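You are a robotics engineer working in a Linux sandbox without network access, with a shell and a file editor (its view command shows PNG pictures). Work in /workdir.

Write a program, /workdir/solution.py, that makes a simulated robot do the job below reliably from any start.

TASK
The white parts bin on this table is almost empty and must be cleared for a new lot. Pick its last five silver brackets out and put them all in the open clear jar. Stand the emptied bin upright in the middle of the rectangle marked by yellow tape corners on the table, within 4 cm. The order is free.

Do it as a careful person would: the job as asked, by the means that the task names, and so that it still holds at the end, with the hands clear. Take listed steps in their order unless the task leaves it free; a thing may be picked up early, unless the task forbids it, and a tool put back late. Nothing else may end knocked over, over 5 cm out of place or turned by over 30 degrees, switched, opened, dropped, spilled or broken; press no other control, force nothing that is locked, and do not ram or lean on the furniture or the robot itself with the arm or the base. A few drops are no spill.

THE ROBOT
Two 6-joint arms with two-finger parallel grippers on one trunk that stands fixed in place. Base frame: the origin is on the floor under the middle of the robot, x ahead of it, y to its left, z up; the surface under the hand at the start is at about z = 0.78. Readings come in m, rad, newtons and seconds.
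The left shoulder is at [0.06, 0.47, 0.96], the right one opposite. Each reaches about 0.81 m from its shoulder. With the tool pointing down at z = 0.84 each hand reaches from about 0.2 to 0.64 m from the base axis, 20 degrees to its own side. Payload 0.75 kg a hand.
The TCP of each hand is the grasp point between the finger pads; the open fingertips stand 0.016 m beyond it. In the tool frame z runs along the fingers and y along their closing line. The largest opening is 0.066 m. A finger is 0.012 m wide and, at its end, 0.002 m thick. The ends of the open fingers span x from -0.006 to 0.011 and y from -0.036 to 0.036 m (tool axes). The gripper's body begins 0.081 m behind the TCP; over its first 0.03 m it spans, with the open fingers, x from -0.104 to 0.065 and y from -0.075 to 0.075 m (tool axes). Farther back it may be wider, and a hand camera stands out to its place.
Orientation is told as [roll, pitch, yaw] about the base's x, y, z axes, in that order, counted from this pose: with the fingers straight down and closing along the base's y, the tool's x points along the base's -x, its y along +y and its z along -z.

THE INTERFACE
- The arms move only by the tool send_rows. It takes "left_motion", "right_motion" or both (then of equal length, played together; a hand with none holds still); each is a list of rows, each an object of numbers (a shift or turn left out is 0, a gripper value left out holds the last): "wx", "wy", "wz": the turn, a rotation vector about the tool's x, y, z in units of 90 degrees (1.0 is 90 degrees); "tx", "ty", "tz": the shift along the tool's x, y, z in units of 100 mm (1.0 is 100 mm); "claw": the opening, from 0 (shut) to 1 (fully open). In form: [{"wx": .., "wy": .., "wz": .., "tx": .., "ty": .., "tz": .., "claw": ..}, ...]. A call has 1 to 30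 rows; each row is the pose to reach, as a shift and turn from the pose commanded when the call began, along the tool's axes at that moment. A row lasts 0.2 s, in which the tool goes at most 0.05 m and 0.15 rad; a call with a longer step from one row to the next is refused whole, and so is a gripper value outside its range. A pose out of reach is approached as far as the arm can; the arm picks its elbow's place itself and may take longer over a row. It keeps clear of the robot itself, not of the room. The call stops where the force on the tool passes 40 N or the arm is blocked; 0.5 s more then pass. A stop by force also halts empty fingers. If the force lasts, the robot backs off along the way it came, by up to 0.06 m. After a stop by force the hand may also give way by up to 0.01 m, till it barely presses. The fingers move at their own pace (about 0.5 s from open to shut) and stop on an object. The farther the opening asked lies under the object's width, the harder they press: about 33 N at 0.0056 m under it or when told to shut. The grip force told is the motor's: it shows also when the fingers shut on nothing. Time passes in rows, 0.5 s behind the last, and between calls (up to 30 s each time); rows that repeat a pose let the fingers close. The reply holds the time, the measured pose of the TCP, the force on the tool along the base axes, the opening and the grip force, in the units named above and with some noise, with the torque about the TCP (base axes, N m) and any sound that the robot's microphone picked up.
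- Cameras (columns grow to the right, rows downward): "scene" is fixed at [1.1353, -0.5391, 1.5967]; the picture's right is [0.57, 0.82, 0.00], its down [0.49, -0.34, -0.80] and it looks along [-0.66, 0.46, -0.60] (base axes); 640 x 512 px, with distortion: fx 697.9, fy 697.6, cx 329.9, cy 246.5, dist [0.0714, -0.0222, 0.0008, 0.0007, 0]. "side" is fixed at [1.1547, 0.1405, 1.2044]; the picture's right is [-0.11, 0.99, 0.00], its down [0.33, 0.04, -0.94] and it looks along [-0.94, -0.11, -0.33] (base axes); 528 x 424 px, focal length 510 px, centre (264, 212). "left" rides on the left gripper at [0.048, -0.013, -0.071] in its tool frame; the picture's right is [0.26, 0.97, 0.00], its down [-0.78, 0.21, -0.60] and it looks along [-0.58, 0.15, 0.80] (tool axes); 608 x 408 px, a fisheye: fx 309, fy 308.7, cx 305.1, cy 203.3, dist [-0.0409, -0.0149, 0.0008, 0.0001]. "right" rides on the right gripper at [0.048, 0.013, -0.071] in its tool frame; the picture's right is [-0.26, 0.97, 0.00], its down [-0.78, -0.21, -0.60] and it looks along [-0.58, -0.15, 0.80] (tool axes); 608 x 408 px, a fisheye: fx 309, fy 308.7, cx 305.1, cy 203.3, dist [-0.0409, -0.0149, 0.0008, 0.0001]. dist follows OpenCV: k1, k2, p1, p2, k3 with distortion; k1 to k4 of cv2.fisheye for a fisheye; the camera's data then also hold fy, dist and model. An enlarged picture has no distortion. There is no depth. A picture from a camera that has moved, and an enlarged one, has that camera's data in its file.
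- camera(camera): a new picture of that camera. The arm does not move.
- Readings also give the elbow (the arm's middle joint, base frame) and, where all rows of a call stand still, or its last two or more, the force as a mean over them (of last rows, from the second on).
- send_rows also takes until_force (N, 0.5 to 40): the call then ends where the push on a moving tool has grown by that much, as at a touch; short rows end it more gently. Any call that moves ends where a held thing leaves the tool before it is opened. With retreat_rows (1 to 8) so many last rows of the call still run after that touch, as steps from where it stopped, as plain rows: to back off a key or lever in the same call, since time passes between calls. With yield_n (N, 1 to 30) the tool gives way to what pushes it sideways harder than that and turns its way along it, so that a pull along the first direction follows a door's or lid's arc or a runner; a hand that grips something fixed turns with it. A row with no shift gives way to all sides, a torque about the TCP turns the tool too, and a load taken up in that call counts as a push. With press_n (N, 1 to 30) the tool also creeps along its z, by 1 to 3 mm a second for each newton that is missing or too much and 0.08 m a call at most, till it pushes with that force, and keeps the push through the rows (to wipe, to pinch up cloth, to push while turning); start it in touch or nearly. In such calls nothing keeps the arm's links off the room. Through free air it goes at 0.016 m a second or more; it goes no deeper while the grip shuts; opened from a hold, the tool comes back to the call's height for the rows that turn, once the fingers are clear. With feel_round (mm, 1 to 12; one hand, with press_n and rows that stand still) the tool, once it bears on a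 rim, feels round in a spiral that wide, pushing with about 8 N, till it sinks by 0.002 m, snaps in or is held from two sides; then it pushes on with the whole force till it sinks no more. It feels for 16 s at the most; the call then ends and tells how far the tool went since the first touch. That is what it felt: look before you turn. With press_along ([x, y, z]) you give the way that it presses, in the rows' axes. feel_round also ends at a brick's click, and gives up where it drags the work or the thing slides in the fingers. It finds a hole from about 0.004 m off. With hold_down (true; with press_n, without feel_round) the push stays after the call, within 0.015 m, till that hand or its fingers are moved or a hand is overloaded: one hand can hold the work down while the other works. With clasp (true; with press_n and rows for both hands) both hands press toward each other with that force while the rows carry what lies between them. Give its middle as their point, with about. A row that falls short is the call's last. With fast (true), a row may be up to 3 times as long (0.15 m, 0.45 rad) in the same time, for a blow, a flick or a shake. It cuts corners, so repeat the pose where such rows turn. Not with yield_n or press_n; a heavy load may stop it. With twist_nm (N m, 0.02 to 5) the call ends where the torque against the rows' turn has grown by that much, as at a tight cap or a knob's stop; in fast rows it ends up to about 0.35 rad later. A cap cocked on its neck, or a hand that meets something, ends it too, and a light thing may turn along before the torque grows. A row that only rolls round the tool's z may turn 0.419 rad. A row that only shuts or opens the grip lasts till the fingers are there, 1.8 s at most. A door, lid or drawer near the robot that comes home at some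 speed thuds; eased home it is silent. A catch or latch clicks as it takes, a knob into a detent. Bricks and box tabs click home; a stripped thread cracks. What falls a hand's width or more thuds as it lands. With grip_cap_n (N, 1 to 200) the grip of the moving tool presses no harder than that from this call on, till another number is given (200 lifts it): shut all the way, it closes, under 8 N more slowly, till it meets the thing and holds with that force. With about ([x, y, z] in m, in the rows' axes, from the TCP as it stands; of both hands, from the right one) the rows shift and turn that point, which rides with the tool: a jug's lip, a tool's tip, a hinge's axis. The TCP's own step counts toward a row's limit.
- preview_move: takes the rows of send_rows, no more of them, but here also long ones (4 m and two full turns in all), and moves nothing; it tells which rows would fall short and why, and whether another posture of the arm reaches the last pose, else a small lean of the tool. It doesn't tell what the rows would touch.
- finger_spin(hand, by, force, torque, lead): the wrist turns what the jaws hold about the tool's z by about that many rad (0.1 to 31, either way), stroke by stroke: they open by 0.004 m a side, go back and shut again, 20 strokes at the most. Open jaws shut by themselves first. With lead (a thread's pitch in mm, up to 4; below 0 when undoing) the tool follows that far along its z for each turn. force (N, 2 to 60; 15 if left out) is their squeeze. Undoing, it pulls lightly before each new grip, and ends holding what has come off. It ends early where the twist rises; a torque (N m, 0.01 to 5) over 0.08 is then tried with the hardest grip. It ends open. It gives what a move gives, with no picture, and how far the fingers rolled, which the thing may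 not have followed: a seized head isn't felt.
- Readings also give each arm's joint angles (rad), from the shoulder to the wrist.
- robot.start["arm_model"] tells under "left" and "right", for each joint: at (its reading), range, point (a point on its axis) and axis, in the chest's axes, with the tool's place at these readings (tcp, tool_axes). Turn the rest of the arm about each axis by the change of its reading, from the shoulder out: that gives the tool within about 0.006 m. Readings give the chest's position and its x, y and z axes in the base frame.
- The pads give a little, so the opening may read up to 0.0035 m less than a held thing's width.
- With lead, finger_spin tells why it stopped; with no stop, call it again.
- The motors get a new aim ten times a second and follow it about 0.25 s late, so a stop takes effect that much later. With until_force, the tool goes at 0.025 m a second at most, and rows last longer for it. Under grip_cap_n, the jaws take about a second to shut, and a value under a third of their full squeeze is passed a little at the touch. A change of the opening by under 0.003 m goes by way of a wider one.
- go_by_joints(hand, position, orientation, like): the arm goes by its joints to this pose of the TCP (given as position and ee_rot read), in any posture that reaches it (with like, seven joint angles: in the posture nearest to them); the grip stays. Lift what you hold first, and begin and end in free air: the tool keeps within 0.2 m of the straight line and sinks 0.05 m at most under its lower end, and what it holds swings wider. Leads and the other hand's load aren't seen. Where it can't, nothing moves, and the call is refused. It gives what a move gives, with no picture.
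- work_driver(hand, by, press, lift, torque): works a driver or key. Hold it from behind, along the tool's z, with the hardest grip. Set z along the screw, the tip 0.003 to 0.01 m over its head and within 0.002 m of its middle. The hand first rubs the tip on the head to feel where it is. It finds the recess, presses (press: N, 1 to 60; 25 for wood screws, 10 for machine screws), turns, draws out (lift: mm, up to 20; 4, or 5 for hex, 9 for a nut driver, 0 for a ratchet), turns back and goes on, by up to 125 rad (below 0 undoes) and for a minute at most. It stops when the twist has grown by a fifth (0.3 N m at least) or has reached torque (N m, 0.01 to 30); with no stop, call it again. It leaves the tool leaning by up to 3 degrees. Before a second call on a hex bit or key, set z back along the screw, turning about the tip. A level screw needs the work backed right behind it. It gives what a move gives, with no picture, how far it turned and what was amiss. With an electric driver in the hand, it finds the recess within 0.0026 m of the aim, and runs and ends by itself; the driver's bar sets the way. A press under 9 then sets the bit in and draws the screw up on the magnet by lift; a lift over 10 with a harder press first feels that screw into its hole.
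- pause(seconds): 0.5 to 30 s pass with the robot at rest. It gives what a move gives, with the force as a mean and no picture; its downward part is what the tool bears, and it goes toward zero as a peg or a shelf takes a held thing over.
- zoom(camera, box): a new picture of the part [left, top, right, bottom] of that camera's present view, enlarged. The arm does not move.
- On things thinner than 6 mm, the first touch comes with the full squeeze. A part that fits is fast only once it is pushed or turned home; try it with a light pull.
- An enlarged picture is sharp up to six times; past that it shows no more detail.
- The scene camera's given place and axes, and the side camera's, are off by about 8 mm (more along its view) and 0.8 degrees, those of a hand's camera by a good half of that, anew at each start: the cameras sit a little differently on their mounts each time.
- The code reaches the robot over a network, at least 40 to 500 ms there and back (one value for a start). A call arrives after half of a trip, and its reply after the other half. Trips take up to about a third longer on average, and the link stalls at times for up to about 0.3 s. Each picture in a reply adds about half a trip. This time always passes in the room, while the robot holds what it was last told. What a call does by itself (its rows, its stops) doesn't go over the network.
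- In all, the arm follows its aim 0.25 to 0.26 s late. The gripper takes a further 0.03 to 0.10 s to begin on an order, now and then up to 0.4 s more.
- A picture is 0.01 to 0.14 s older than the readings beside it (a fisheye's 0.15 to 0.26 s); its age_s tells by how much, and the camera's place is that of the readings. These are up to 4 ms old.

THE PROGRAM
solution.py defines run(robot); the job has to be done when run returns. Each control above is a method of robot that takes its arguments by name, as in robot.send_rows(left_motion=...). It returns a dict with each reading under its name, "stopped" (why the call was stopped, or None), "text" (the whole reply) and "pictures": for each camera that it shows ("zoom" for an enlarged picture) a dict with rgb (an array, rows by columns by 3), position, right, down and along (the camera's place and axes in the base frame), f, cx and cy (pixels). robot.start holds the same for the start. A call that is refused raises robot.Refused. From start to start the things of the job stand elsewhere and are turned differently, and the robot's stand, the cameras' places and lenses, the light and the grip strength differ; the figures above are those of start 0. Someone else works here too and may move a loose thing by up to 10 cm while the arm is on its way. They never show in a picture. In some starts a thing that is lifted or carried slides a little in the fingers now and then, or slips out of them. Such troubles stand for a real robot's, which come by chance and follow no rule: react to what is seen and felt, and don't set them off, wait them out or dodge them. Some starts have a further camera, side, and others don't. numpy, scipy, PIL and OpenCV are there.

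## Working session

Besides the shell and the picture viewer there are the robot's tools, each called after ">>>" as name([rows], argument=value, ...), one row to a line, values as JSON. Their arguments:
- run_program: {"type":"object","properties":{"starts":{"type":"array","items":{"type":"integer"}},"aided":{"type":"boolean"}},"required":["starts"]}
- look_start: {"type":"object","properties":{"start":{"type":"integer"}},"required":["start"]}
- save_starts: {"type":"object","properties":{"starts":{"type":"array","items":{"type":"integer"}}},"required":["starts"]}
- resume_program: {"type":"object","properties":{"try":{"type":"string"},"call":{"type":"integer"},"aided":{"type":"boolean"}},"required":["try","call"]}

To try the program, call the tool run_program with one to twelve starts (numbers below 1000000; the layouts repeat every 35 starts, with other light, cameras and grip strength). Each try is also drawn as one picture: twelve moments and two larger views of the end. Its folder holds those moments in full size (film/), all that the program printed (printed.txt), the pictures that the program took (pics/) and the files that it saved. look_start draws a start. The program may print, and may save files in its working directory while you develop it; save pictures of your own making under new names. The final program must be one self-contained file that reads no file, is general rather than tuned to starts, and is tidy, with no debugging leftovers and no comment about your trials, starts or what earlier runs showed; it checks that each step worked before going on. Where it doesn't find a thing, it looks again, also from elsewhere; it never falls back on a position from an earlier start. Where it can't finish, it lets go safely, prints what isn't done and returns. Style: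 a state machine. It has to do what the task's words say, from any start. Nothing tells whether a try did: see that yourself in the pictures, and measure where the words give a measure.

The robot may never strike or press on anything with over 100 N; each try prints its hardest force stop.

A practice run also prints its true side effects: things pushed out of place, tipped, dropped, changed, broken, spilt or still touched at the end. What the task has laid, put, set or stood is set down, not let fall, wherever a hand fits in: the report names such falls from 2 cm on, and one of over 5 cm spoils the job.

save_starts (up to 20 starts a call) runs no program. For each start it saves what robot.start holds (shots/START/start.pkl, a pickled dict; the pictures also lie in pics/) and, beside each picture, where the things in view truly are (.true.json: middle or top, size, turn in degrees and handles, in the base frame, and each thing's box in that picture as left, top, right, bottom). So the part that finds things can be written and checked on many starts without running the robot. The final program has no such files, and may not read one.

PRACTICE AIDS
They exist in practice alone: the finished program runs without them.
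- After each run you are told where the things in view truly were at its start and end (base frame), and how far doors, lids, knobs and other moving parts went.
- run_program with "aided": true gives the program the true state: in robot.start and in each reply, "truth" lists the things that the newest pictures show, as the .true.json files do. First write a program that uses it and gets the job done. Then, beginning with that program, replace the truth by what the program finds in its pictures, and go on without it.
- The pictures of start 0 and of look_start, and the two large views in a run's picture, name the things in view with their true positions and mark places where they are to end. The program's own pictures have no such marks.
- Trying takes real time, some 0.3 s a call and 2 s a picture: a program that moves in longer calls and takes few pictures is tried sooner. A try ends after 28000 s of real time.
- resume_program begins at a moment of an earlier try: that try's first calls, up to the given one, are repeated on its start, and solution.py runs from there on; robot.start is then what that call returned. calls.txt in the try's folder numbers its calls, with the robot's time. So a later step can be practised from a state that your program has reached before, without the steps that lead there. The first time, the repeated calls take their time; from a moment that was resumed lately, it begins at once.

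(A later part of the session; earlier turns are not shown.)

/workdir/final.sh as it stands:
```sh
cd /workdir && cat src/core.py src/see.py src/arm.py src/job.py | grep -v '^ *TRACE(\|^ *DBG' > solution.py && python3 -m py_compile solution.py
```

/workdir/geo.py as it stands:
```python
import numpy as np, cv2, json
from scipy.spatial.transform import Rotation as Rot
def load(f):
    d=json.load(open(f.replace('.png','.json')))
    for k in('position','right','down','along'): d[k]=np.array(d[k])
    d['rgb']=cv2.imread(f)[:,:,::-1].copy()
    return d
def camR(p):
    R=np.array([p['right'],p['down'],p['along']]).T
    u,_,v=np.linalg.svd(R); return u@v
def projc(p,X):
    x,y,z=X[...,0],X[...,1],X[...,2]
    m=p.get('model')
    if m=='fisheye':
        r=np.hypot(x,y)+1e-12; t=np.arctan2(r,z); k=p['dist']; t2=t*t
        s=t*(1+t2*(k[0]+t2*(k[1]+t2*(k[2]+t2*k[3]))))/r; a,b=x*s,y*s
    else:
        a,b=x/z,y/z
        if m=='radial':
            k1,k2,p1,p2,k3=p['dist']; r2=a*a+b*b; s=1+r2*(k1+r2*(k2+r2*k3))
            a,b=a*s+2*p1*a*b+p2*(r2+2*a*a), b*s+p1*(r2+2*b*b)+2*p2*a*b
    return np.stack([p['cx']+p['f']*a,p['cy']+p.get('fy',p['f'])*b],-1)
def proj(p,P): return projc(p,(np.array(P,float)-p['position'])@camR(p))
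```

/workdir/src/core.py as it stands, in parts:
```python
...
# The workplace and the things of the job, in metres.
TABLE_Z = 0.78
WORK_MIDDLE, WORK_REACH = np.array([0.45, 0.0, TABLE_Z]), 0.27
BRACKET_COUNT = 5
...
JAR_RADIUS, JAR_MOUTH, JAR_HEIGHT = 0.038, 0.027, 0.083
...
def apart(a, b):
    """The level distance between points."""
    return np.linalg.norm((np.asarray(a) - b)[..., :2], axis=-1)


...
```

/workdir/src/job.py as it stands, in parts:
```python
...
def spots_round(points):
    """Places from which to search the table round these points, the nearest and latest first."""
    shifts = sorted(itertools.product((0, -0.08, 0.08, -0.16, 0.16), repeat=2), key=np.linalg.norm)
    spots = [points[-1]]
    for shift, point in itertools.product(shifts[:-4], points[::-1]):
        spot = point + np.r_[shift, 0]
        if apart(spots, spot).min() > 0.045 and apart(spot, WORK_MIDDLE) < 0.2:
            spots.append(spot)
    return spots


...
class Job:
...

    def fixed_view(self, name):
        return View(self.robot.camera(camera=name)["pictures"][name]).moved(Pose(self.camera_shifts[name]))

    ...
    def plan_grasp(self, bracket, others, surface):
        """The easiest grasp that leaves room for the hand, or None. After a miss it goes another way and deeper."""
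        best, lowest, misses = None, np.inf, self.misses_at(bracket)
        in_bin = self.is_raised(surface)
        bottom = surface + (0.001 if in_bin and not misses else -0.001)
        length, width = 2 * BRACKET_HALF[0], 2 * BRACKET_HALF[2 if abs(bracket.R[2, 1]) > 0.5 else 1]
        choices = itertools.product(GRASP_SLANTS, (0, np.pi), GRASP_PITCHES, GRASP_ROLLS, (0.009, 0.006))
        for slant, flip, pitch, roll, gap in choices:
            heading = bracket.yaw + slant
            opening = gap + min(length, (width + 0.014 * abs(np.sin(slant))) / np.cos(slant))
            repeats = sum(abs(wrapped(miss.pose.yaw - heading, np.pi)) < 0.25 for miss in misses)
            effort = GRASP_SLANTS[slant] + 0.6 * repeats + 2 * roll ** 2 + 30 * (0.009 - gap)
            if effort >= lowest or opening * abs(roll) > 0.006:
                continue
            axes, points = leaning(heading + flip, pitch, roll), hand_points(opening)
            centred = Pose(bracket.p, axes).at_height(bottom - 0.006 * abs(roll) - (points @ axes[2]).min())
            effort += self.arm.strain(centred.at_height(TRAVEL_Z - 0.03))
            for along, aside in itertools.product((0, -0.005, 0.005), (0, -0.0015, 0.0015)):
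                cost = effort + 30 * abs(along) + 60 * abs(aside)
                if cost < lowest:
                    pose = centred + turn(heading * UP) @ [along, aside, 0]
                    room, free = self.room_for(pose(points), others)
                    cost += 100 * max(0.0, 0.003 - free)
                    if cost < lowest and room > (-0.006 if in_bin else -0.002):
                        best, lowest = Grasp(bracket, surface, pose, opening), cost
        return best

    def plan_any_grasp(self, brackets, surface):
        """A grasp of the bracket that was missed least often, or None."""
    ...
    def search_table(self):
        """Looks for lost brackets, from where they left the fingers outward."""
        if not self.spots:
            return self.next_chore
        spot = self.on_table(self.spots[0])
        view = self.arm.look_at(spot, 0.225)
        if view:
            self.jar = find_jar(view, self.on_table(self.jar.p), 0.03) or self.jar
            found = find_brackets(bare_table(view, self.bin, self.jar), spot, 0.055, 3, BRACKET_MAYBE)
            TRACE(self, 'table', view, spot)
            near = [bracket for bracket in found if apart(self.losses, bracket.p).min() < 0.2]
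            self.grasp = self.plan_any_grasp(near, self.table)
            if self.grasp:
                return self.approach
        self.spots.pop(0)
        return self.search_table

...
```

```bash
cd /workdir && cat src/see.py src/arm.py
```

```text
# Finding the things

BIN_OUTLINE = Outline(*rectangle(BIN_FLOOR_HALF, BIN_FLOOR, 20), *rectangle(BIN_MOUTH_HALF, BIN_HEIGHT, 20))
RING_OUTLINE = Outline(circle(RING_Z * UP, RING_RADIUS, 72))


def headings(step, span):
    return [Pose(np.zeros(3), turn(yaw * UP)) for yaw in np.radians(np.arange(-span / 2, span / 2, step))]


def doubt(view):
    """How far a thing's pose in this view may be from a level pose on the table."""
    return [0.01, 0.01, 0.008, 0.04, 0.04, 0.1] if view.hand else [0.01, 0.01, 0.003, 0.008, 0.008, 0.1]


def over_bin_wall(view, pose, points):
    """Which points, given in the bin's frame, the camera sees through the bin's mouth."""
    eye = pose.inverse()(view.pose.p)
    at_rim = points + (eye - points) * ((BIN_HEIGHT - points[:, 2:]) / (eye[2] - points[:, 2:]))
    return (points[:, 2] >= BIN_HEIGHT) | (np.abs(at_rim[:, :2]) < BIN_MOUTH_HALF - 0.0025).all(1)


def find_bin(view, middle, reach):
    """The bin's pose at the middle of its underside, or None."""
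    search = Search(view, view.shading, edge_response(1, 0.03, 0.8), middle, reach, 0.08, 0.002)
    for pose in headings(6, 180):
        visible = over_bin_wall(view, pose + middle, BIN_OUTLINE.points)
        search.add(pose, search.edge_score(pose, BIN_OUTLINE, visible, 1))
    scale = max(1.0, 0.002 / view.pixel_size(middle))
    reaches = [max(2, k * scale) for k in (3.5, 2.5, 1.5)] + [3, 2]
    found, most = None, 0
    for (_, guess), quarter in itertools.product(search.peaks(4, 0.012), (0, np.pi / 2)):
        pose, good, seen = fit_outline(view, view.shading, BIN_OUTLINE, guess.nudged(np.r_[0, 0, 0, quarter * UP]),
                                       doubt(view), reaches, lambda at: over_bin_wall(view, at, BIN_OUTLINE.points))
        merit = good.sum() - 0.5 * (seen & ~good).sum()
        level = pose.R[2, 2] > 0.98 and abs(pose.p[2] - middle[2]) < 0.03
        if merit > most and level and good.sum() > 0.68 * seen.sum():
            found, most = pose, merit
            DBG['bin'] = (good.sum(), seen.sum(), good.reshape(8, -1).sum(1), merit, pose)
    return found if most > 50 else None


def find_jar(view, middle, reach):
    """The jar's pose at the middle of its underside, found by the blue ring on its neck, or None."""
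    size = view.pixel_size(middle + RING_Z * UP)
    blue = view.tint([-0.75, -0.25, 1], 0.012 / size)
    search = Search(view, blue, colour_response(0.2, 3), middle, reach, RING_RADIUS, 0.002)
    search.add(Pose(np.zeros(3)), search.score(RING_OUTLINE.points, np.ones(len(RING_OUTLINE.points))))
    reaches = [max(3, k / size) for k in (0.008, 0.005, 0.004, 0.003)]
    found, most = None, 0
    for _, guess in search.peaks(4, 0.012):
        pose, good, seen = fit_outline(view, blue, RING_OUTLINE, guess, doubt(view), reaches, ridge=True, least=0.06)
        merit = good.sum() - 0.5 * (seen & ~good).sum()
        if merit > most and pose.R[2, 2] > 0.98 and abs(pose(RING_Z * UP)[2] - RING_Z - middle[2]) < 0.025:
            found, most = Pose(pose(RING_Z * UP) - RING_Z * UP), merit
            DBG['jar'] = (good.sum(), seen.sum())
    return found if most > 20 else None


def find_tape(view, middle, reach):
    """The middle of the rectangle that the yellow corners mark, or None. Its x runs along the short sides."""
    x, y = TAPE_HALF - 0.0033
    corner = np.r_[np.linspace((x, y, 0), (x - 0.013, y, 0), 5), np.linspace((x, y - 0.003, 0), (x, y - 0.021, 0), 7)]
    points = np.vstack([corner * (a, b, 1) for a in (-1, 1) for b in (-1, 1)])
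    yellow = view.tint([0.4, 0.6, -1], 0.022 / view.pixel_size(middle))
    search = Search(view, yellow, colour_response(0.15, 3), middle, reach, 0.11, 0.002)
    for pose in headings(2, 180):
        search.add(pose, search.score(pose(points), np.ones(len(points))))
    _, pose = next(search.peaks(1, 0.0))
    cells = np.rint((pose(points) - middle)[:, :2] / search.cell).astype(int) + search.steps + search.margin
    corners = search.field(0)[cells[:, 0], cells[:, 1]].reshape(4, -1).mean(1)
    DBG['tape'] = corners
    return pose if (corners > 0.25).sum() >= 3 else None


def finger_outline(opening):
    parts = []
    for s in (-1, 1):
        y = opening / 2
        parts += [line((-0.0034, s * y, 0), (0.0033, s * y, 0), (0, -s, 1), 6),
                  line((0.0053, s * (y + 0.003), -0.002), (0.0115, s * (y + 0.0152), -0.032), (1, -0.3 * s, 0.3), 12),
                  line((-0.0056, s * (y + 0.0002), -0.002), (-0.0208, s * (y + 0.0043), -0.045), (-0.3, -s, 0), 12)]
    return Outline(*parts)


def finger_sections(opening):
    """Corner points of cuts through both fingers, from the tips to the hand: fingers by cuts by corners."""
    cuts = [(0.0, -0.0049, 0.0048, 0.0, 0.0022), (-0.042, -0.0198, 0.0137, 0.003, 0.0195),
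            (-0.056, -0.025, 0.029, 0.004, 0.022), (-0.076, -0.025, 0.029, 0.004, 0.022)]
    corners = np.array([[[(x, side * (opening / 2 + y), z) for x in (x0, x1) for y in (y0, y1)]
                         for z, x0, x1, y0, y1 in cuts] for side in (-1, 1)])
    return np.concatenate([np.linspace(corners[:, i], corners[:, i + 1], n, endpoint=i == 2, axis=1)
                           for i, n in enumerate((14, 3, 3))], axis=1)


def find_fingers(view, opening):
    """Where the fingertips truly are in a hand camera's view, or None."""
    outline = finger_outline(opening)
    _, normals = edge_normals(view, outline, view.hand)
    shifts = np.mgrid[-15:16:1.5, -15:16:1.5, -18:19:2].reshape(3, -1).T * 0.001
    pixels = view.project(view.hand(outline.points + shifts[:, None]))
    image = cv2.GaussianBlur(view.shading, (0, 0), 2)
    rise = np.nan_to_num(sample(image, pixels + 4 * normals) - sample(image, pixels - 4 * normals))
    guess = view.hand @ Pose(shifts[np.clip(rise, -1, 0.7).mean(1).argmax()])
    pose, good, _ = fit_outline(view, view.shading, outline, guess, [0.004] * 3 + [0.006] * 3, (6, 4, 3, 2))
    DBG['fingers'] = good.mean()
    return pose if good.mean() > 0.65 else None


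def hide_fingers(view, opening):
    hidden = np.zeros(view.clear.shape, np.uint8)
    for finger in view.project(view.hand(finger_sections(opening))).round().astype(np.int32):
        for a, b in zip(finger, finger[1:]):
            cv2.fillConvexPoly(hidden, cv2.convexHull(np.r_[a, b]), 1)
    rows, columns = np.indices(hidden.shape)
    hidden[np.hypot(columns - view.lens["cx"], rows - view.lens["cy"]) > 0.98 * view.lens["f"]] = 1
    view.clear = 1 - cv2.dilate(hidden, np.ones((7, 7), np.uint8)).astype(np.float32)


# A bracket is a Z of three plates; each is given by its lowest and highest corner.
BRACKET_PLATES = np.array([[(-17, -7, -4.5), (1, 7, -2.5)], [(-1, -7, -4.5), (1, 7, 4.5)],
                           [(-1, -7, 2.5), (17, 7, 4.5)]]) * 0.001


def bracket_outlines(on_side):
    """A bracket's edges, and the lines that prolong the long ones. Parts have equally many points."""
    if on_side:
        sides = [(s, y, s * z) for s in (-1, 1) for z in (2.5, 4.5) for y in (-7, 7)]
        parts = [line((s * 15, y, z), (s * 2, y, z), UP, 8) for s, y, z in sides]
        parts += [line((x, -5, z), (x, 5, z), UP, 8) for x, z in ((-17, -3.5), (-1, 4.5), (1, -4.5), (17, 3.5))]
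        parts += [line((x, y, -2.5), (x, y, 2.5), UP, 4) for x in (-1, 1) for y in (-7, 7)]
    else:
        plates = ((-1, -2.5), (1, 4.5))
        sides = [(s, y, z) for s, z in plates for y in (-7, 7)]
        parts = [line((s * 14, y, z), (s * 3, y, z), UP, 8) for s, y, z in sides]
        parts += [line((s * 17, -4.5, z), (s * 17, 4.5, z), UP, 8) for s, z in plates]
        parts += [circle((s * 10, 0, z), 2.4, 8) for s, z in plates]
        parts += [line((0, -6, 4.5), (0, 6, 4.5), UP, 8)]
    outlines = Outline(*parts), Outline(*(line((s * 20, y, z), (s * 27, y, z), UP, 3) for s, y, z in sides))
    for outline in outlines:
        outline.points = outline.points * 0.001
    return outlines


BRACKET_RESTS = [(Pose(0.0045 * UP, turn([0, tilt, 0])), *bracket_outlines(False)) for tilt in (0, 0.41)]
BRACKET_RESTS += [(Pose(0.007 * UP, turn([roll, 0, 0])), *bracket_outlines(True)) for roll in (np.pi / 2, -np.pi / 2)]


def unhidden_by_plates(points, eye):
    """Which points of a bracket its own plates leave in sight."""
    way = unit(eye - points) + 1e-9
    ends = (BRACKET_PLATES[:, :, None] + np.array([1e-4, -1e-4])[:, None, None] - points) / way
    enters, leaves = ends.min(1).max(2), ends.max(1).min(2)
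    return ~((leaves > enters) & (leaves > 0.001)).any(0)


def box_corners(half):
    return np.array(list(itertools.product((-1, 1), repeat=3))) * half


def bare_table(view, bin_pose, jar_pose):
    """The view without the bin, the jar and anything as blue as the jar's lid."""
    view = view.without(bin_pose(box_corners([*(BIN_HALF + 0.003), BIN_HEIGHT / 2]) + BIN_HEIGHT / 2 * UP))
    view = view.without(jar_pose(np.vstack([circle(z * UP, JAR_RADIUS, 16)[0] for z in (0, RING_Z)])))
    blue = (view.rgb[..., 2] - view.rgb[..., 0]) / (view.rgb.mean(2) + 40) > 0.4
    view.clear *= 1 - cv2.dilate(blue.astype(np.uint8), np.ones((11, 11), np.uint8))
    return view


def find_brackets(view, middle, reach, most, least):
    """The poses of up to so many brackets on the level surface round middle, the clearest first.

    Both halves of a bracket have to show, and edges that run on past its ends count against it.
    """
    found = []
    while len(found) < most:
        search = Search(view, view.shading, edge_response(2, 0.04, 0.7), middle, reach, 0.029, 0.0007)
        for (rest, outline, beyond), heading in itertools.product(BRACKET_RESTS, headings(7.5, 360)):
            pose = heading @ rest
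            visible = unhidden_by_plates(outline.points, pose.inverse()(view.pose.p - middle))
            halves = (visible & (s * outline.points[:, 0] > -0.0005) for s in (-1, 1))
            a, b = (search.edge_score(pose, outline, half, 2) for half in halves)
            runs_on = np.maximum(search.edge_score(pose, beyond, slice(None), 2), 0)
            search.add(pose, (a + b) / 2 - 0.3 * np.abs(a - b) - runs_on)
        score, pose = next(search.peaks(1, 0.0))
        DBG.setdefault('brackets', []).append((score, pose))
        if score < least:
            break
        found.append(pose)
        view = view.without(pose(box_corners(BRACKET_HALF + 0.0005)))
    return found


def find_on_rim(view, bin_pose):
    """A list with the bracket that lies on the bin's white rim and darkens it, if there is one."""
    rim = bin_pose(Outline(*rectangle((BIN_HALF + BIN_MOUTH_HALF) / 2, BIN_HEIGHT, 50)).points)
    shade = np.where(view.shows(rim), sample(view.shading, view.project(rim)), np.inf)
    dark = rim[shade < np.median(shade) - 0.3]
    DBG['dark'] = len(dark)
    found = find_brackets(view, np.median(dark, axis=0), 0.015, 1, BRACKET_SURE) if len(dark) > 2 else []
    return [bracket for bracket in found if (apart(dark, bracket.p) < 0.01).sum() > 2]


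# Moving

def leaning(heading, pitch, roll=0.0):
    """Tool axes that face the heading, with the fingertips tipped ahead by pitch and to the left by roll."""
    return turn(heading * UP) @ turn([roll, 0, 0]) @ turn([0, -pitch, 0]) @ TOOL_DOWN


def hand_points(opening):
    """Points all over the fingers and the underside of the gripper, counted from the fingertips."""
    body = np.mgrid[-0.107:0.063:9j, -0.075:0.075:9j, -0.097:-0.096:1j].reshape(3, -1).T
    camera = np.mgrid[0.03:0.07:3j, -0.035:0.035:4j, -0.076:-0.075:1j].reshape(3, -1).T
    return np.vstack([finger_sections(opening).reshape(-1, 3), body, camera])


class Arm:
    """An arm with its camera. Its poses are those of the point between the fingertips.

    skew is the turn from the hand's axes as they are read to its true ones.
    """

    def __init__(self, robot, side):
        self.robot, self.side, self.reply = robot, side, robot.start
        self.shoulder = np.add(robot.start["chest position"], robot.start["arm_model"][side]["point"][1])
        self.outward = np.sign(self.shoulder[1])
        self.skew, self.shut = np.eye(3), False
        self.command = self.hand
        self.told_mount = self.hand.inverse() @ View(robot.start["pictures"][side]).pose
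        self.mount, self.calibrated = self.told_mount, False

    @property
    def hand(self):
        axes = Rotation.from_euler("xyz", self.reply[self.side + "_ee_rot"]).as_matrix() @ TOOL_DOWN
        return Pose(self.reply[self.side + "_position"] + axes @ TIP, self.skew @ axes)

    @property
    def opening(self):
        return self.reply[self.side + "_grip_width"]

    @property
    def holds(self):
        return self.shut and self.opening > 0.0015 and self.reply[self.side + "_grip_force"] > 5

    def bearing(self, point):
        return np.arctan2(point[1] - self.shoulder[1], point[0] - self.shoulder[0])

    def strain(self, pose):
        """How awkward a pose is: 0 for an easy one, infinite where the arm can't take it."""
        wrist = pose(WRIST) - self.shoulder
        stretch = np.linalg.norm(wrist)
        if not 0.25 < stretch < 0.585:
            return np.inf
        droop = np.arccos((stretch ** 2 + FOREARM ** 2 - UPPER_ARM ** 2) / (2 * stretch * FOREARM))
        forearm = turn(droop * unit(np.cross(UP, wrist))) @ unit(wrist)
        straight_wrist = forearm @ pose.R[:, 2] > np.cos(0.22)
        twisted = abs(wrapped(pose.yaw + np.pi - self.bearing(pose.p))) > 2.0
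        if straight_wrist or twisted:
            return np.inf
        return np.arccos(np.clip(-pose.R[2, 2], -1, 1)) ** 2 + 150 * max(0.0, stretch - 0.54) ** 2

    def correct(self, axes):
        """Takes it that the hand is truly turned by this much more than was thought."""
        self.skew = axes @ self.skew
        self.command = Pose(self.command.p, axes @ self.command.R)

    def rows(self, poses, opening):
        def tcp(pose):
            return Pose(pose.p, self.skew.T @ pose.R) @ Pose(-TIP)

        origin, rows = tcp(self.command).inverse(), []
        for pose in poses:
            local = origin @ tcp(pose)
            values = np.r_[local.p * 10, Rotation.from_matrix(local.R).as_rotvec() / (np.pi / 2)]
            rows.append(dict(zip(("tx", "ty", "tz", "wx", "wy", "wz"), values.tolist())))
            if opening is not None:
                rows[-1]["claw"] = min(1.0, float(opening / FULL_OPENING))
        return rows

    def move(self, *goals, opening=None, step=0.03, rest=0):
        """Commands straight lines through the goals, then rests. Tells whether nothing cut that short."""
        path, start = [], self.command
        for goal in goals:
            change = np.r_[goal.p - start.p, turn_between(start.R, goal.R)]
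            count = int(np.ceil(max(np.linalg.norm(change[:3]) / step, np.linalg.norm(change[3:]) / 0.13)))
            path += [start.nudged(change * (i + 1) / count) for i in range(count)]
            start = goal
        path += [start] * rest
        for first in range(0, len(path), 30):
            part = path[first:first + 30]
            try:
                self.reply = self.robot.send_rows(**{self.side + "_motion": self.rows(part, opening)})
            except self.robot.Refused:
                return False
            self.command = part[-1]
            if opening is not None:
                self.shut = opening == 0
            if self.reply["stopped"] or "out of reach" in self.reply["text"]:
                self.command = self.hand
                return False
        return True

    def grip(self, opening):
        self.move(opening=opening, rest=2)

    def settle(self, goal, tolerance, tries=3, step=0.012):
        """Goes the last way by the readings, as the soft joints trail the command."""
        for _ in range(tries):
            miss = goal.p - self.hand.p
            if np.linalg.norm(miss) < tolerance:
                break
            lead = self.command.p - self.hand.p - np.clip(0.15 * miss * UP, -0.004, 0)
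            if not self.move(Pose(goal.p + np.clip(lead, -0.02, 0.03), goal.R), step=step):
                return False
        return True

    def descend(self, goal, tolerance, slack):
        """Settles down onto the goal. Tells whether nothing held the hand more than slack above it."""
        return self.settle(goal, tolerance) and self.hand.p[2] < goal.p[2] + slack

    def rise(self, step=0.03):
        """Goes straight up till the fingertips are well above the jar."""
        for _ in range(3):
            if self.hand.p[2] > TRAVEL_Z - 0.025:
                return True
            if not self.move(self.command.at_height(max(TRAVEL_Z + 0.005, self.command.p[2] + 0.015)), step=step):
                return False
        return False

    def withdraw(self, aside):
        """Leaves a thing upward and aside. A hand that starts to rise sags toward its shoulder."""
        self.move(Pose(self.hand.p + aside + 0.035 * UP, self.command.R), step=0.02)
        return self.rise()

    def travel(self, goal, opening=None):
        """Goes over everything on the table to the goal and comes to rest there."""
        above = goal.at_height(max(goal.p[2], TRAVEL_Z))
        return self.rise() and self.move(above, goal, opening=opening, rest=2)

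    def park(self):
        """Draws the hand back to its shoulder, out of the fixed cameras' sight of the table."""
        pose = Pose(self.shoulder + [0.17, -0.17 * self.outward, 0.08], TOOL_DOWN)
        if apart(self.command.p, pose.p) > 0.01:
            self.travel(pose)

    def picture(self):
        view = View(self.robot.camera(camera=self.side)["pictures"][self.side])
        read = view.pose @ self.told_mount.inverse()
        view.hand = Pose(read.p, self.skew @ read.R)
        view.pose = view.hand @ self.mount
        return view

    def look(self):
        view = self.picture()
        hide_fingers(view, self.opening)
        return view

    def look_at(self, point, distance, swing=0.0):
        """A view with the point ahead of the open fingers, from the easiest pose, or None."""
        spot = self.mount.p + distance * unit(np.array([-0.31, -2 * self.mount.p[1], 1.0]))
        turns = [leaning(share * self.bearing(point) + swing, pitch)
                 for share in (0.3, 1) for pitch in np.arange(0, 0.8, 0.1)]
        poses = [Pose(point - axes @ spot, axes) for axes in turns]
        best = min((pose for pose in poses if pose.p[2] > TRAVEL_Z - 0.035), key=self.strain, default=None)
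        return self.look() if best and self.strain(best) < np.inf and self.travel(best, FULL_OPENING) else None

    def calibrate(self):
        """Finds how the camera sits on the hand from the outline of the open fingers."""
        for x, y in ((0.33, 0.22), (0.36, 0.3), (0.3, 0.12)):
            if self.calibrated:
                break
            self.travel(Pose([x, y * self.outward, TRAVEL_Z + 0.02], TOOL_DOWN), FULL_OPENING)
            view = self.picture()
            fingers = find_fingers(view, self.opening)
            if fingers:
                self.mount, self.calibrated = fingers.inverse() @ view.pose, True
```

```bash
cd /workdir && cat src/dev.py hook_slip.py; ls runs | tail -8
```

```text
import pickle
DBG = {}
LOG = []; ALL=collections.Counter()
class Spy:
    def __init__(s,r): s.r=r; s.start=r.start; s.T=r.start.get('truth',[]); s.n=0; s.tag=''; s.old=s.pos(s.T); s.tip=np.zeros(3); s.Refused=r.Refused; s.fmax=0
    def pos(s,T): return [(t['name'],np.array(t['centre']),t['yaw'],t['tilt']) for t in T if t['name'] in('steel bracket','sample jar','white parts bin','jar lid')]
    def __getattr__(s,k):
        def f(**kw):
            r=getattr(s.r,k)(**kw); s.n+=1; s.T=r.get('truth',[]); new=s.pos(s.T)
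            side='right' if 'right_motion' in kw else 'left'
            if k=='send_rows': s.tip=np.array(r[side+'_position']); s.fmax=max(s.fmax,np.linalg.norm(r[side+'_wrist_force']))
            jar=[c for n,c,_,_ in new if n=='sample jar']; moved=[]
            for n,c,y,t in new:
                d=min([np.linalg.norm(c-c0) for n0,c0,_,_ in s.old if n0==n] or [0])
                if n=='steel bracket' and (np.linalg.norm(c-s.tip)<0.025 or any(apart(c,j)<0.036 for j in jar) or k!='send_rows'): continue
                if d>0.003 and not(n in('white parts bin','steel bracket') and s.tag=='push'): moved.append(f'{n.split()[-1]} {c.tolist()} {y:.0f}/{t} d{d*1000:.0f}')
            if moved and s.tag not in('quiet','carry'): print('  MOVED',s.n,s.tag,'tcp',s.tip.round(3),'; '.join(moved))
            s.old=new
            if r.get('stopped') or 'out of reach' in r['text'] or ('heard' in r['text'] and s.tag not in('release','carry')): print('  !!',s.n,s.tag,'tcp',s.tip.round(3),[l[:110] for l in r['text'].split('\n') if 'reach' in l or 'heard' in l or 'stopped' in l])
            return r
        return f
    def get(s,n): return [t for t in s.T if t['name']==n]
def mm(x): return (np.asarray(x)*1000).round(1).tolist()
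FULL=open('trace.txt','w')
def say(*a): print(*a,file=FULL,flush=True)
def TRACE(job,what,*a):
    S=job.robot; arm=job.arm
    if callable(what):
        S.tag=what.__name__; say(S.n,S.tag,'t',arm.reply['time'],arm.side,'hand',arm.hand.p.round(4),'w',arm.opening,'g',arm.reply[arm.side+'_grip_force'],'F',round(S.fmax)); S.fmax=0
        if S.tag=='approach': g=job.grasp; say('   grasp',g.bracket.p.round(4),'misses',len(job.misses_at(g.bracket)),'slant',round(wrapped(g.pose.yaw-g.bracket.yaw,np.pi),2),'axis',g.pose.R[:,2].round(2),'opening',round(g.opening,3),'room',mm([clear_of_bin(g.pose(hand_points(g.opening)),job.bin).min(),clear_of_jar(g.pose(hand_points(g.opening)),job.jar).min()]),'true',[(t['centre'],t['yaw'],t['tilt']) for t in S.get('steel bracket') if apart(t['centre'],g.bracket.p)<0.025])
        if S.tag=='choose_bracket' and job.visits[what]==1: say('   skew',np.degrees(turn_between(np.eye(3),arm.skew)).round(1),'table',round(job.table,4),'bin',job.bin.p,'jar',job.jar.p,'fixed',job.camera_shifts,'calib',arm.calibrated,mm(arm.mount.p-arm.told_mount.p))
        if S.tag in('push','finish'): say('   tape',job.tape and job.tape.p,'bin',job.bin and job.bin.p,job.bin and round(np.degrees(job.bin.yaw)),[(t['centre'],t['yaw']) for t in S.get('white parts bin')])
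        ALL[S.tag]+=1
        if S.tag=='finish': print('visits',' '.join(f'{k}:{v}' for k,v in ALL.items()))
        return
    if a and isinstance(a[0],View):
        v=a[0]; LOG.append(dict(n=S.n,what=what,side=arm.side,pose=(v.pose.p,v.pose.R),hand=v.hand and (v.hand.p,v.hand.R),opening=arm.opening,arg=a[1].p if isinstance(a[1],Pose) else a[1],truth=S.T,bin=(job.bin.p,job.bin.R),jar=job.jar.p))
        pickle.dump(LOG,open('views.pkl','wb'))
    if what in('brackets','hover','table','rim'):
        say('  ',what,[(round(sc,2),P.p[:2].round(4).tolist(),round(np.degrees(P.yaw)),float(round(P.R[2,2],1))) for sc,P in DBG.pop('brackets',[])],[int(x) for x in DBG['bin'][:2]] if what=='brackets' else '')
    if what=='handbin': say('   handbin',a[1] and mm(a[1].p-job.bin.p),[int(x) for x in DBG.pop('bin',())[:2]])
    if what=='route': say('   route',[c[:2].round(3).tolist() for c in a[0]],'jams',job.jams)
    if what=='pushed': say('   left',mm(a[0]),'lead',mm(arm.command.p-arm.hand.p),'F',arm.reply[arm.side+'_wrist_force'],[(t['centre'],t['yaw']) for t in S.get('white parts bin')])
    if what=='down': say('   down miss',mm(arm.hand.p-job.grasp.pose.p),'lead',mm(arm.command.p-arm.hand.p),'axes',job.grasp.pose.R[:,2].round(2))
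    if what=='jar': say('   jar',a[1] and mm(a[1].p-job.jar.p),[int(x) for x in DBG.pop('jar',())])
    if what=='mouth' and a[0]:
        J=S.get('sample jar'); held=[t for t in S.get('steel bracket') if np.linalg.norm(np.array(t['centre'])-arm.hand.p)<0.03]
        say('   mouth miss',mm(arm.hand.p-a[0].p),'pitch',round(np.arccos(-a[0].R[2,2]),2),'true held-jar',[mm(np.array(t['centre'])-[*J[0]['centre'][:2],0.863]) for t in held] if J else '')
def HOOK(job): pass
def run(robot):
    np.set_printoptions(suppress=True,linewidth=250,precision=4)
    S=Spy(robot)
    if 'arm_model' not in S.start or 'scene' not in S.start['pictures'] or 'right' not in S.start['pictures']:
        S.start=dict(S.pause(seconds=0.5)); S.start['arm_model']=pickle.load(open('/workdir/shots/0/start.pkl','rb'))['arm_model']; S.start['pictures']={}
        for c in('scene','side','left','right'):
            try: S.start['pictures'][c]=S.camera(camera=c)['pictures'][c]
            except robot.Refused: pass
    job=Job(S); HOOK(job); job.run()
def HOOK(job):
    S=job.robot; rng=np.random.default_rng(int(abs(S.start['left_position'][0])*1e4)+SEED); real=job.carry
    when=set(rng.choice(5,2,replace=False).tolist())|{5}; count=[0]
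    def carry():
        arm=job.arm
        if job.visits[job.carry]==1:
            count[0]+=1
            if count[0]-1 in when:
                pose=job.plan_release()+0.03*UP; a=arm.command; ch=np.r_[pose.p-a.p,turn_between(a.R,pose.R)]
                u=rng.uniform(-0.15,0.85)
                arm.move(a.nudged(ch*max(u,0)).at_height(TRAVEL_Z)); arm.grip(0.02); arm.grip(0); arm.move(rest=2)
                S.camera(camera='scene')
                print(f'  drop {count[0]} u={u:.2f} at',arm.hand.p[:2].round(3),'on table:',[(t['centre'][:2],t['yaw'],t['tilt']) for t in S.get('steel bracket') if t['centre'][2]<0.81 and apart(t['centre'],job.jar.p)>0.04],'in jar',sum(t['centre'][2]<0.82 and apart(t['centre'],job.jar.p)<0.04 for t in S.get('steel bracket')),'counted',job.in_jar)
                return job.note_loss
        return real()
    job.carry=carry
SEED=0
033_start1
033_start10
033_start13
033_start16
033_start2
033_start22
033_start3
033_start9
```

```bash
cd /workdir && python3 - <<'E'
import json,glob,pickle,numpy as np
for s in range(35):
    fs=glob.glob(f'shots/{s}/pics/*scene*.true.json')+glob.glob(f'shots/{s}/*scene*.true.json')
    if not fs: print(s,'none'); continue
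    d=json.load(open(fs[0]))
    T=d if isinstance(d,list) else d.get('things',d)
    if s==0: print(json.dumps(T)[:2500])
    print(s,[(t['name'].split()[-1],[round(x,3) for x in (t.get('centre') or t.get('top'))[:2]]) for t in T if t['name'] in('sample jar','white parts bin','jar lid') or 'table' in t['name'] or 'bench' in t['name']])
E
```

```text
[{"name": "steel bracket", "centre": [0.398, 0.1, 0.824], "size": [0.034, 0.014, 0.009], "yaw": 0.0, "tilt": 0, "foot_top_z": [0.82, 0.829], "box": [386, 268, 403, 277]}, {"name": "sample jar", "centre": [0.398, -0.031, 0.821], "size": [0.076, 0.076, 0.083], "yaw": 178.0, "tilt": 0, "foot_top_z": [0.78, 0.863], "box": [313, 271, 357, 332]}, {"name": "steel bracket", "centre": [0.398, 0.127, 0.824], "size": [0.034, 0.014, 0.009], "yaw": 0.0, "tilt": 0, "foot_top_z": [0.82, 0.829], "box": [398, 262, 415, 271]}, {"name": "steel bracket", "centre": [0.398, 0.073, 0.824], "size": [0.034, 0.014, 0.009], "yaw": 0.0, "tilt": 0, "foot_top_z": [0.82, 0.829], "box": [374, 273, 391, 283]}, {"name": "steel bracket", "centre": [0.442, 0.118, 0.824], "size": [0.034, 0.014, 0.009], "yaw": 0.0, "tilt": 0, "foot_top_z": [0.82, 0.829], "box": [409, 276, 428, 286]}, {"name": "steel bracket", "centre": [0.442, 0.082, 0.824], "size": [0.034, 0.014, 0.009], "yaw": 0.0, "tilt": 0, "foot_top_z": [0.82, 0.829], "box": [394, 284, 411, 294]}, {"name": "white parts bin", "centre": [0.42, 0.1, 0.813], "size": [0.127, 0.12, 0.066], "yaw": -90.0, "tilt": 0, "foot_top_z": [0.78, 0.846], "box": [354, 241, 454, 330]}, {"name": "yellow tape marks", "top": [0.578, 0.02, 0.78], "size": [0.19, 0.112], "yaw": -90.0}, {"name": "jar lid", "centre": [0.4, -0.15, 0.787], "size": [0.065, 0.064, 0.015], "yaw": -90.0, "tilt": 0, "foot_top_z": [0.78, 0.795], "box": [256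, 327, 296, 362]}, {"name": "rusty bracket", "centre": [0.65, 0.315, 0.784], "size": [0.034, 0.014, 0.009], "yaw": -127.0, "tilt": 22, "foot_top_z": [0.774, 0.794], "box": [574, 318, 597, 327]}, {"name": "pocket tray", "centre": [0.582, 0.48, 0.784], "size": [0.156, 0.1, 0.009], "yaw": -90.0, "tilt": 0, "foot_top_z": [0.78, 0.789], "box": [565, 240, 666, 299]}]
0 [('jar', [0.398, -0.031]), ('bin', [0.42, 0.1]), ('lid', [0.4, -0.15])]
1 [('jar', [0.394, -0.101]), ('bin', [0.42, 0.05]), ('lid', [0.4, -0.2])]
2 [('jar', [0.405, -0.076]), ('bin', [0.42, 0.05]), ('lid', [0.4, -0.2])]
3 [('jar', [0.395, -0.095]), ('bin', [0.42, 0.05]), ('lid', [0.4, -0.2])]
4 [('jar', [0.406, -0.03]), ('bin', [0.42, 0.1]), ('lid', [0.4, -0.15])]
5 [('jar', [0.405, -0.031]), ('bin', [0.42, 0.1]), ('lid', [0.4, -0.15])]
6 [('jar', [0.4, -0.074]), ('bin', [0.42, 0.05]), ('lid', [0.4, -0.2])]
7 [('jar', [0.399, -0.027]), ('bin', [0.42, 0.1]), ('lid', [0.4, -0.15])]
8 [('jar', [0.395, -0.099]), ('bin', [0.42, 0.05]), ('lid', [0.4, -0.2])]
9 [('jar', [0.401, -0.095]), ('bin', [0.42, 0.05]), ('lid', [0.4, -0.2])]
10 [('jar', [0.407, -0.032]), ('bin', [0.42, 0.1]), ('lid', [0.4, -0.15])]
11 [('jar', [0.404, -0.067]), ('bin', [0.42, 0.05]), ('lid', [0.4, -0.2])]
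12 [('jar', [0.404, -0.086]), ('bin', [0.42, 0.05]), ('lid', [0.4, -0.2])]
13 [('jar', [0.402, -0.083]), ('bin', [0.42, 0.05]), ('lid', [0.4, -0.2])]
14 [('jar', [0.395, -0.1]), ('bin', [0.42, 0.05]), ('lid', [0.4, -0.2])]
15 [('jar', [0.396, -0.093]), ('bin', [0.42, 0.05]), ('lid', [0.4, -0.2])]
16 [('jar', [0.406, -0.08]), ('bin', [0.43, 0.066]), ('lid', [0.4, -0.2])]
17 [('jar', [0.404, -0.099]), ('bin', [0.42, 0.05]), ('lid', [0.4, -0.2])]
18 [('jar', [0.399, -0.085]), ('bin', [0.42, 0.05]), ('lid', [0.4, -0.2])]
19 [('jar', [0.398, -0.095]), ('bin', [0.42, 0.05]), ('lid', [0.4, -0.2])]
20 [('jar', [0.395, -0.108]), ('bin', [0.42, 0.05]), ('lid', [0.4, -0.2])]
21 [('jar', [0.4, -0.08]), ('bin', [0.42, 0.05]), ('lid', [0.4, -0.2])]
22 [('jar', [0.401, -0.034]), ('bin', [0.42, 0.1]), ('lid', [0.4, -0.15])]
23 [('jar', [0.397, -0.085]), ('bin', [0.42, 0.05]), ('lid', [0.4, -0.2])]
24 [('jar', [0.404, -0.092]), ('bin', [0.42, 0.05]), ('lid', [0.4, -0.2])]
25 [('jar', [0.394, -0.097]), ('bin', [0.42, 0.05]), ('lid', [0.4, -0.2])]
26 [('jar', [0.4, -0.079]), ('bin', [0.42, 0.05]), ('lid', [0.4, -0.2])]
27 [('jar', [0.403, -0.09]), ('bin', [0.42, 0.05]), ('lid', [0.4, -0.2])]
28 [('jar', [0.396, -0.091]), ('bin', [0.42, 0.05]), ('lid', [0.4, -0.2])]
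29 [('jar', [0.402, -0.093]), ('bin', [0.42, 0.05]), ('lid', [0.4, -0.2])]
30 [('jar', [0.407, -0.042]), ('bin', [0.42, 0.1]), ('lid', [0.4, -0.15])]
31 [('jar', [0.407, -0.079]), ('bin', [0.42, 0.05]), ('lid', [0.4, -0.2])]
32 [('jar', [0.405, -0.109]), ('bin', [0.42, 0.05]), ('lid', [0.4, -0.2])]
33 [('jar', [0.402, -0.087]), ('bin', [0.42, 0.05]), ('lid', [0.4, -0.2])]
34 [('jar', [0.395, -0.102]), ('bin', [0.42, 0.05]), ('lid', [0.4, -0.2])]
```

```bash
cd /workdir && cp -r src src_v4 && python3 - <<'E'
import re
p='src/core.py'; s=open(p).read()
s=s.replace("TABLE_Z = 0.78\n","TABLE_Z, TABLE_FRONT = 0.78, 0.25\n")
open(p,'w').write(s)
p='src/job.py'; s=open(p).read()
s=s.replace("""        if apart(spots, spot).min() > 0.045 and apart(spot, WORK_MIDDLE) < 0.2:
""","""        if apart(spots, spot).min() > 0.045 and apart(spot, WORK_MIDDLE) < 0.2 and spot[0] > TABLE_FRONT + 0.06:
""")
s=s.replace("""            near = [bracket for bracket in found if apart(self.losses, bracket.p).min() < 0.2]
            self.grasp = self.plan_any_grasp(near, self.table)
""","""            self.grasp = self.plan_any_grasp(list(filter(self.may_be_stray, found)), self.table)
""")
s=s.replace("""    def fixed_view(self, name):
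""","""    def may_be_stray(self, bracket):
        \"\"\"Whether a match lies where a lost bracket can: near a loss, on the table and outside the jar.\"\"\"
        return (apart(self.losses, bracket.p).min() < 0.2 and bracket.p[0] > TABLE_FRONT + 0.025
                and apart(bracket.p, self.jar.p) > JAR_RADIUS + 0.003)

    def fixed_view(self, name):
""")
s=s.replace("room > (-0.006 if in_bin else -0.002)","room > (-0.006 if in_bin else 0.0)")
open(p,'w').write(s)
E
diff -r src src_v4; for s in 1 3 22; do echo == $s; cat runs/033_start$s/printed.txt | cut -c1-330 | head -30; done
```

```text
diff -r src/core.py src_v4/core.py
17c17
< TABLE_Z, TABLE_FRONT = 0.78, 0.25
---
> TABLE_Z = 0.78
diff -r src/job.py src_v4/job.py
33c33
<         if apart(spots, spot).min() > 0.045 and apart(spot, WORK_MIDDLE) < 0.2 and spot[0] > TABLE_FRONT + 0.06:
---
>         if apart(spots, spot).min() > 0.045 and apart(spot, WORK_MIDDLE) < 0.2:
112,116d111
<     def may_be_stray(self, bracket):
<         """Whether a match lies where a lost bracket can: near a loss, on the table and outside the jar."""
<         return (apart(self.losses, bracket.p).min() < 0.2 and bracket.p[0] > TABLE_FRONT + 0.025
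<                 and apart(bracket.p, self.jar.p) > JAR_RADIUS + 0.003)
< 
187c182
<                     if cost < lowest and room > (-0.006 if in_bin else 0.0):
---
>                     if cost < lowest and room > (-0.006 if in_bin else -0.002):
331c326,327
<             self.grasp = self.plan_any_grasp(list(filter(self.may_be_stray, found)), self.table)
---
>             near = [bracket for bracket in found if apart(self.losses, bracket.p).min() < 0.2]
>             self.grasp = self.plan_any_grasp(near, self.table)
== 1
  drop 1 u=0.50 at [ 0.397 -0.013] on table: [] in jar 0 counted 0
  drop 4 u=0.62 at [ 0.412 -0.038] on table: [([0.454, -0.082], -2.0, 156)] in jar 2 counted 2
  MOVED 103 pick tcp [0.402 0.065 0.842] bracket [0.391, 0.048, 0.825] 20/6 d11; bin [0.415, 0.05, 0.813] -89/0 d5
  !! 105 carry tcp [ 0.395 -0.03   0.934] ['heard: thud', 'stopped in row 6 (left hand): the held thing left the tool; the commanded pose is now the measured one']
  drop 6 u=0.50 at [ 0.389 -0.024] on table: [([0.406, -0.048], 103.0, 15), ([0.408, -0.032], 136.0, 90), ([0.454, -0.082], -2.0, 156)] in jar 2 counted 2
  MOVED 506 pick tcp [ 0.402 -0.022  0.935] bracket [0.411, -0.046, 0.787] 99/90 d7
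  !! 664 pick tcp [0.21 0.01 0.81] ["left hand out of reach, approached as far as the arm can: row 1 (row 1: the arm would meet the robot's body; s"]
  !! 701 pick tcp [0.205 0.006 0.812] ["left hand out of reach, approached as far as the arm can: row 1 (row 1: the arm would meet the robot's body; s"]
  !! 727 pick tcp [0.248 0.025 0.8  ] ['stopped in row 1 (left hand): the force on the tool passed its limit at 40 N (the readings are from after the ']
visits next_chore:6 prepare:5 survey:5 choose_bracket:13 approach:72 pick:33 carry:8 note_loss:4 release:4 note_miss:63 search_table:145 plan_push:3 push:2 finish:1
Not done: only 4 of 5 brackets are known to be in the jar.
== 3
  MOVED 21 pick tcp [0.403 0.08  0.836] bracket [0.399, 0.046, 0.824] 1/0 d4; bracket [0.399, 0.019, 0.824] 1/0 d4; bracket [0.443, 0.064, 0.824] 0/0 d4; bracket [0.443, 0.029, 0.824] 0/0 d3; bin [0.421, 0.047, 0.813] -89/0 d3
  drop 4 u=0.49 at [ 0.425 -0.011] on table: [] in jar 3 counted 3
  MOVED 103 pick tcp [0.44  0.038 0.922] bracket [0.419, 0.022, 0.824] -95/180 d4
  drop 5 u=0.38 at [ 0.429 -0.015] on table: [([0.443, -0.083], 136.0, 0)] in jar 3 counted 3
  drop 6 u=0.12 at [0.419 0.012] on table: [([0.443, -0.083], 136.0, 0)] in jar 3 counted 3
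  !! 410 pick tcp [0.247 0.052 0.801] ['stopped in row 1 (right hand): the force on the tool passed its limit at 40 N (the readings are from after the']
  MOVED 546 approach tcp [ 0.436 -0.128  0.875] jar [0.403, -0.091, 0.826] 77/13 d10
  MOVED 548 note_miss tcp [ 0.434 -0.127  0.911] jar [0.39, -0.084, 0.821] 73/0 d16
  !! 599 pick tcp [0.242 0.09  0.801] ['stopped in row 1 (right hand): the force on the tool passed its limit at 40 N (the readings are from after the']
  !! 611 pick tcp [0.236 0.092 0.8  ] ['stopped in row 1 (right hand): the force on the tool passed its limit at 40 N (the readings are from after the']
  !! 703 pick tcp [0.24  0.058 0.8  ] ['stopped in row 1 (right hand): the force on the tool passed its limit at 40 N (the readings are from after the']
visits next_chore:6 prepare:5 survey:5 choose_bracket:11 approach:42 pick:22 carry:7 release:4 note_loss:3 search_table:119 note_miss:35 plan_push:3 push:2 finish:1
Not done: only 4 of 5 brackets are known to be in the jar.
== 22
  MOVED 20 pick tcp [0.403 0.132 0.836] bracket [0.399, 0.097, 0.824] 0/0 d3; bracket [0.399, 0.07, 0.824] 0/0 d3; bracket [0.443, 0.115, 0.824] 0/0 d3; bin [0.421, 0.097, 0.813] -90/0 d3
  MOVED 42 pick tcp [0.402 0.075 0.836] bracket [0.441, 0.113, 0.824] 1/0 d3; bin [0.42, 0.095, 0.813] -89/0 d3
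  drop 2 u=0.72 at [0.403 0.002] on table: [([0.45, -0.017], 136.0, 0)] in jar 1 counted 1
  MOVED 57 pick tcp [0.402 0.1   0.836] bin [0.42, 0.092, 0.813] -88/0 d3
  drop 5 u=0.05 at [0.436 0.113] on table: [([0.45, -0.017], 136.0, 0)] in jar 3 counted 3
  drop 6 u=0.47 at [0.421 0.051] on table: [([0.45, -0.017], 136.0, 0)] in jar 3 counted 3
visits next_chore:6 prepare:5 survey:5 choose_bracket:11 approach:14 pick:7 carry:7 release:4 note_loss:3 search_table:115 note_miss:7 plan_push:4 push:3 finish:1
Not done: only 4 of 5 brackets are known to be in the jar.
```

```bash
cd /workdir && ls runs/033_start22 | head -20; ls runs/033_start22/pics | wc -l; cat t17.py | head -60; cat lib.py | head -60
```

```text
calls.txt
film
film.png
pics
printed.txt
solution.py
trace.txt
views.pkl
366
from lib import *
rows=[]; ims=[]
for s in (1,2,3,22,10,13):
    for v,e in logged(f'runs/033_start{s}',('table',)):
        J=[t['centre'] for t in e['truth'] if t['name']=='sample jar']
        if J: rows.append((s,e['n'],v.shows(Pose(e['jar'])(RING_OUTLINE.points)).mean(),1000*apart(J[0],e['jar'])))
        if s==3 and len(ims)<2 and e['arg'][0]<0.29: ims.append(draw_br(v,e['arg'],0.12,[],0.0007))
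R=np.array(rows)
for lo,hi in ((0,0.01),(0.01,0.5),(0.5,0.8),(0.8,0.95),(0.95,1.01)):
    m=(R[:,2]>=lo)&(R[:,2]<hi); print('ring shown',lo,hi,'n',m.sum(),'error mm median/95%/max',np.percentile(R[m,3],[50,95,100]).round(1) if m.any() else '')
print(R[(R[:,0]==3)&(R[:,1]>515)&(R[:,1]<570)].round(2))
cv2.imwrite('v/a.png',mont.mont(ims,2))
import pickle, json, glob, sys, time
DBG={}
for f in ('core','see'): exec(open(f'/workdir/src/{f}.py').read())
np.set_printoptions(suppress=True,linewidth=200,precision=4)
import geo, mont
def start(n): return pickle.load(open(f'/workdir/shots/{n}/start.pkl','rb'))
def truth(n):
    T={}
    for f in glob.glob(f'/workdir/shots/{n}/pics/*.true.json'):
        for t in json.load(open(f))['things']: T[t['name']]=t
    return T
def top(view,mid,half,cell,z=0,image=None):
    n=int(half/cell); g=np.mgrid[-n:n+1,-n:n+1,0:1][...,0].transpose(1,2,0)*cell+mid+[0,0,z]
    return cv2.remap(view.rgb[:,:,::-1].copy() if image is None else image,view.project(g).astype(np.float32),None,cv2.INTER_CUBIC)
def hand_of(reply,side):
    return Pose(reply[side+'_position'],Rotation.from_euler('xyz',reply[side+'_ee_rot']).as_matrix()@TOOL_DOWN)@Pose(TIP)
class Rig:
    def __init__(s,n,calib=None,side='left'):
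        st=start(n); v=View(st['pictures'][side]); s.nominal=hand_of(st,side).inverse()@v.pose; s.mount=s.nominal
        v=s.look(geo.load(calib) if calib else st['pictures'][side],0.066,False); f=find_fingers(v,0.066); s.ok=f is not None
        if s.ok: s.mount=f.inverse()@v.pose
    def look(s,pic,w,hide=True):
        v=View(pic); v.hand=v.pose@s.nominal.inverse(); v.pose=v.hand@s.mount
        if hide: hide_fingers(v,w)
        return v
def draw_br(v,mid,half,found,cell=0.00035,thr=0.2):
    im=top(v,mid,half,cell,0.004); im=(255*(im.clip(0,255)/255)**0.7).astype('uint8'); n=int(half/cell)
    for sc,P in found:
        if sc<thr: continue
        side=abs(P.R[2,1])>0.5; o=bracket_outlines(side)[0]; pts=P(o.points[unhidden_by_plates(o.points,P.inverse()(v.pose.p))])
        e=v.pose.p; pts=pts+(e-pts)*((mid[2]+0.004-pts[:,2:])/(e[2]-pts[:,2:]))
        col=(255,0,255) if side else (0,255,0) if P.R[2,2]>0.99 else (0,200,255)
        for q in (pts-mid)/cell+n: cv2.circle(im,(int(round(q[1])),int(round(q[0]))),1,col,-1)
        q=(P.p-mid)/cell+n; cv2.putText(im,f'{sc*100:.0f}',(int(q[1])-10,int(q[0])+5),0,0.45,(0,0,255),1)
    return im

import os
def picmap(run):
    calls=[int(l.split()[0]) for l in open(run+'/calls.txt') if l.split()[-1]=='camera']
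    pics=sorted((f for f in glob.glob(run+'/pics/*.png') if not os.path.basename(f).startswith('000')),key=lambda f:int(os.path.basename(f).split('_')[0]))
    return dict(zip(calls[-len(pics):],pics)),len(calls),len(pics)
def logged(run,whats=None):
    if not os.path.exists(run+'/views.pkl'): return
    M,_,_=picmap(run)
    for e in pickle.load(open(run+'/views.pkl','rb')):
        if whats and e['what'] not in whats: continue
        ks=[k for k in M if k<=e['n']]
        f=M[max(ks)]
        v=View(geo.load(f)); v.pose=Pose(*e['pose'])
        if e['hand']: v.hand=Pose(*e['hand']); hide_fingers(v,e['opening'])
        e['file']=f
        yield v,e
```

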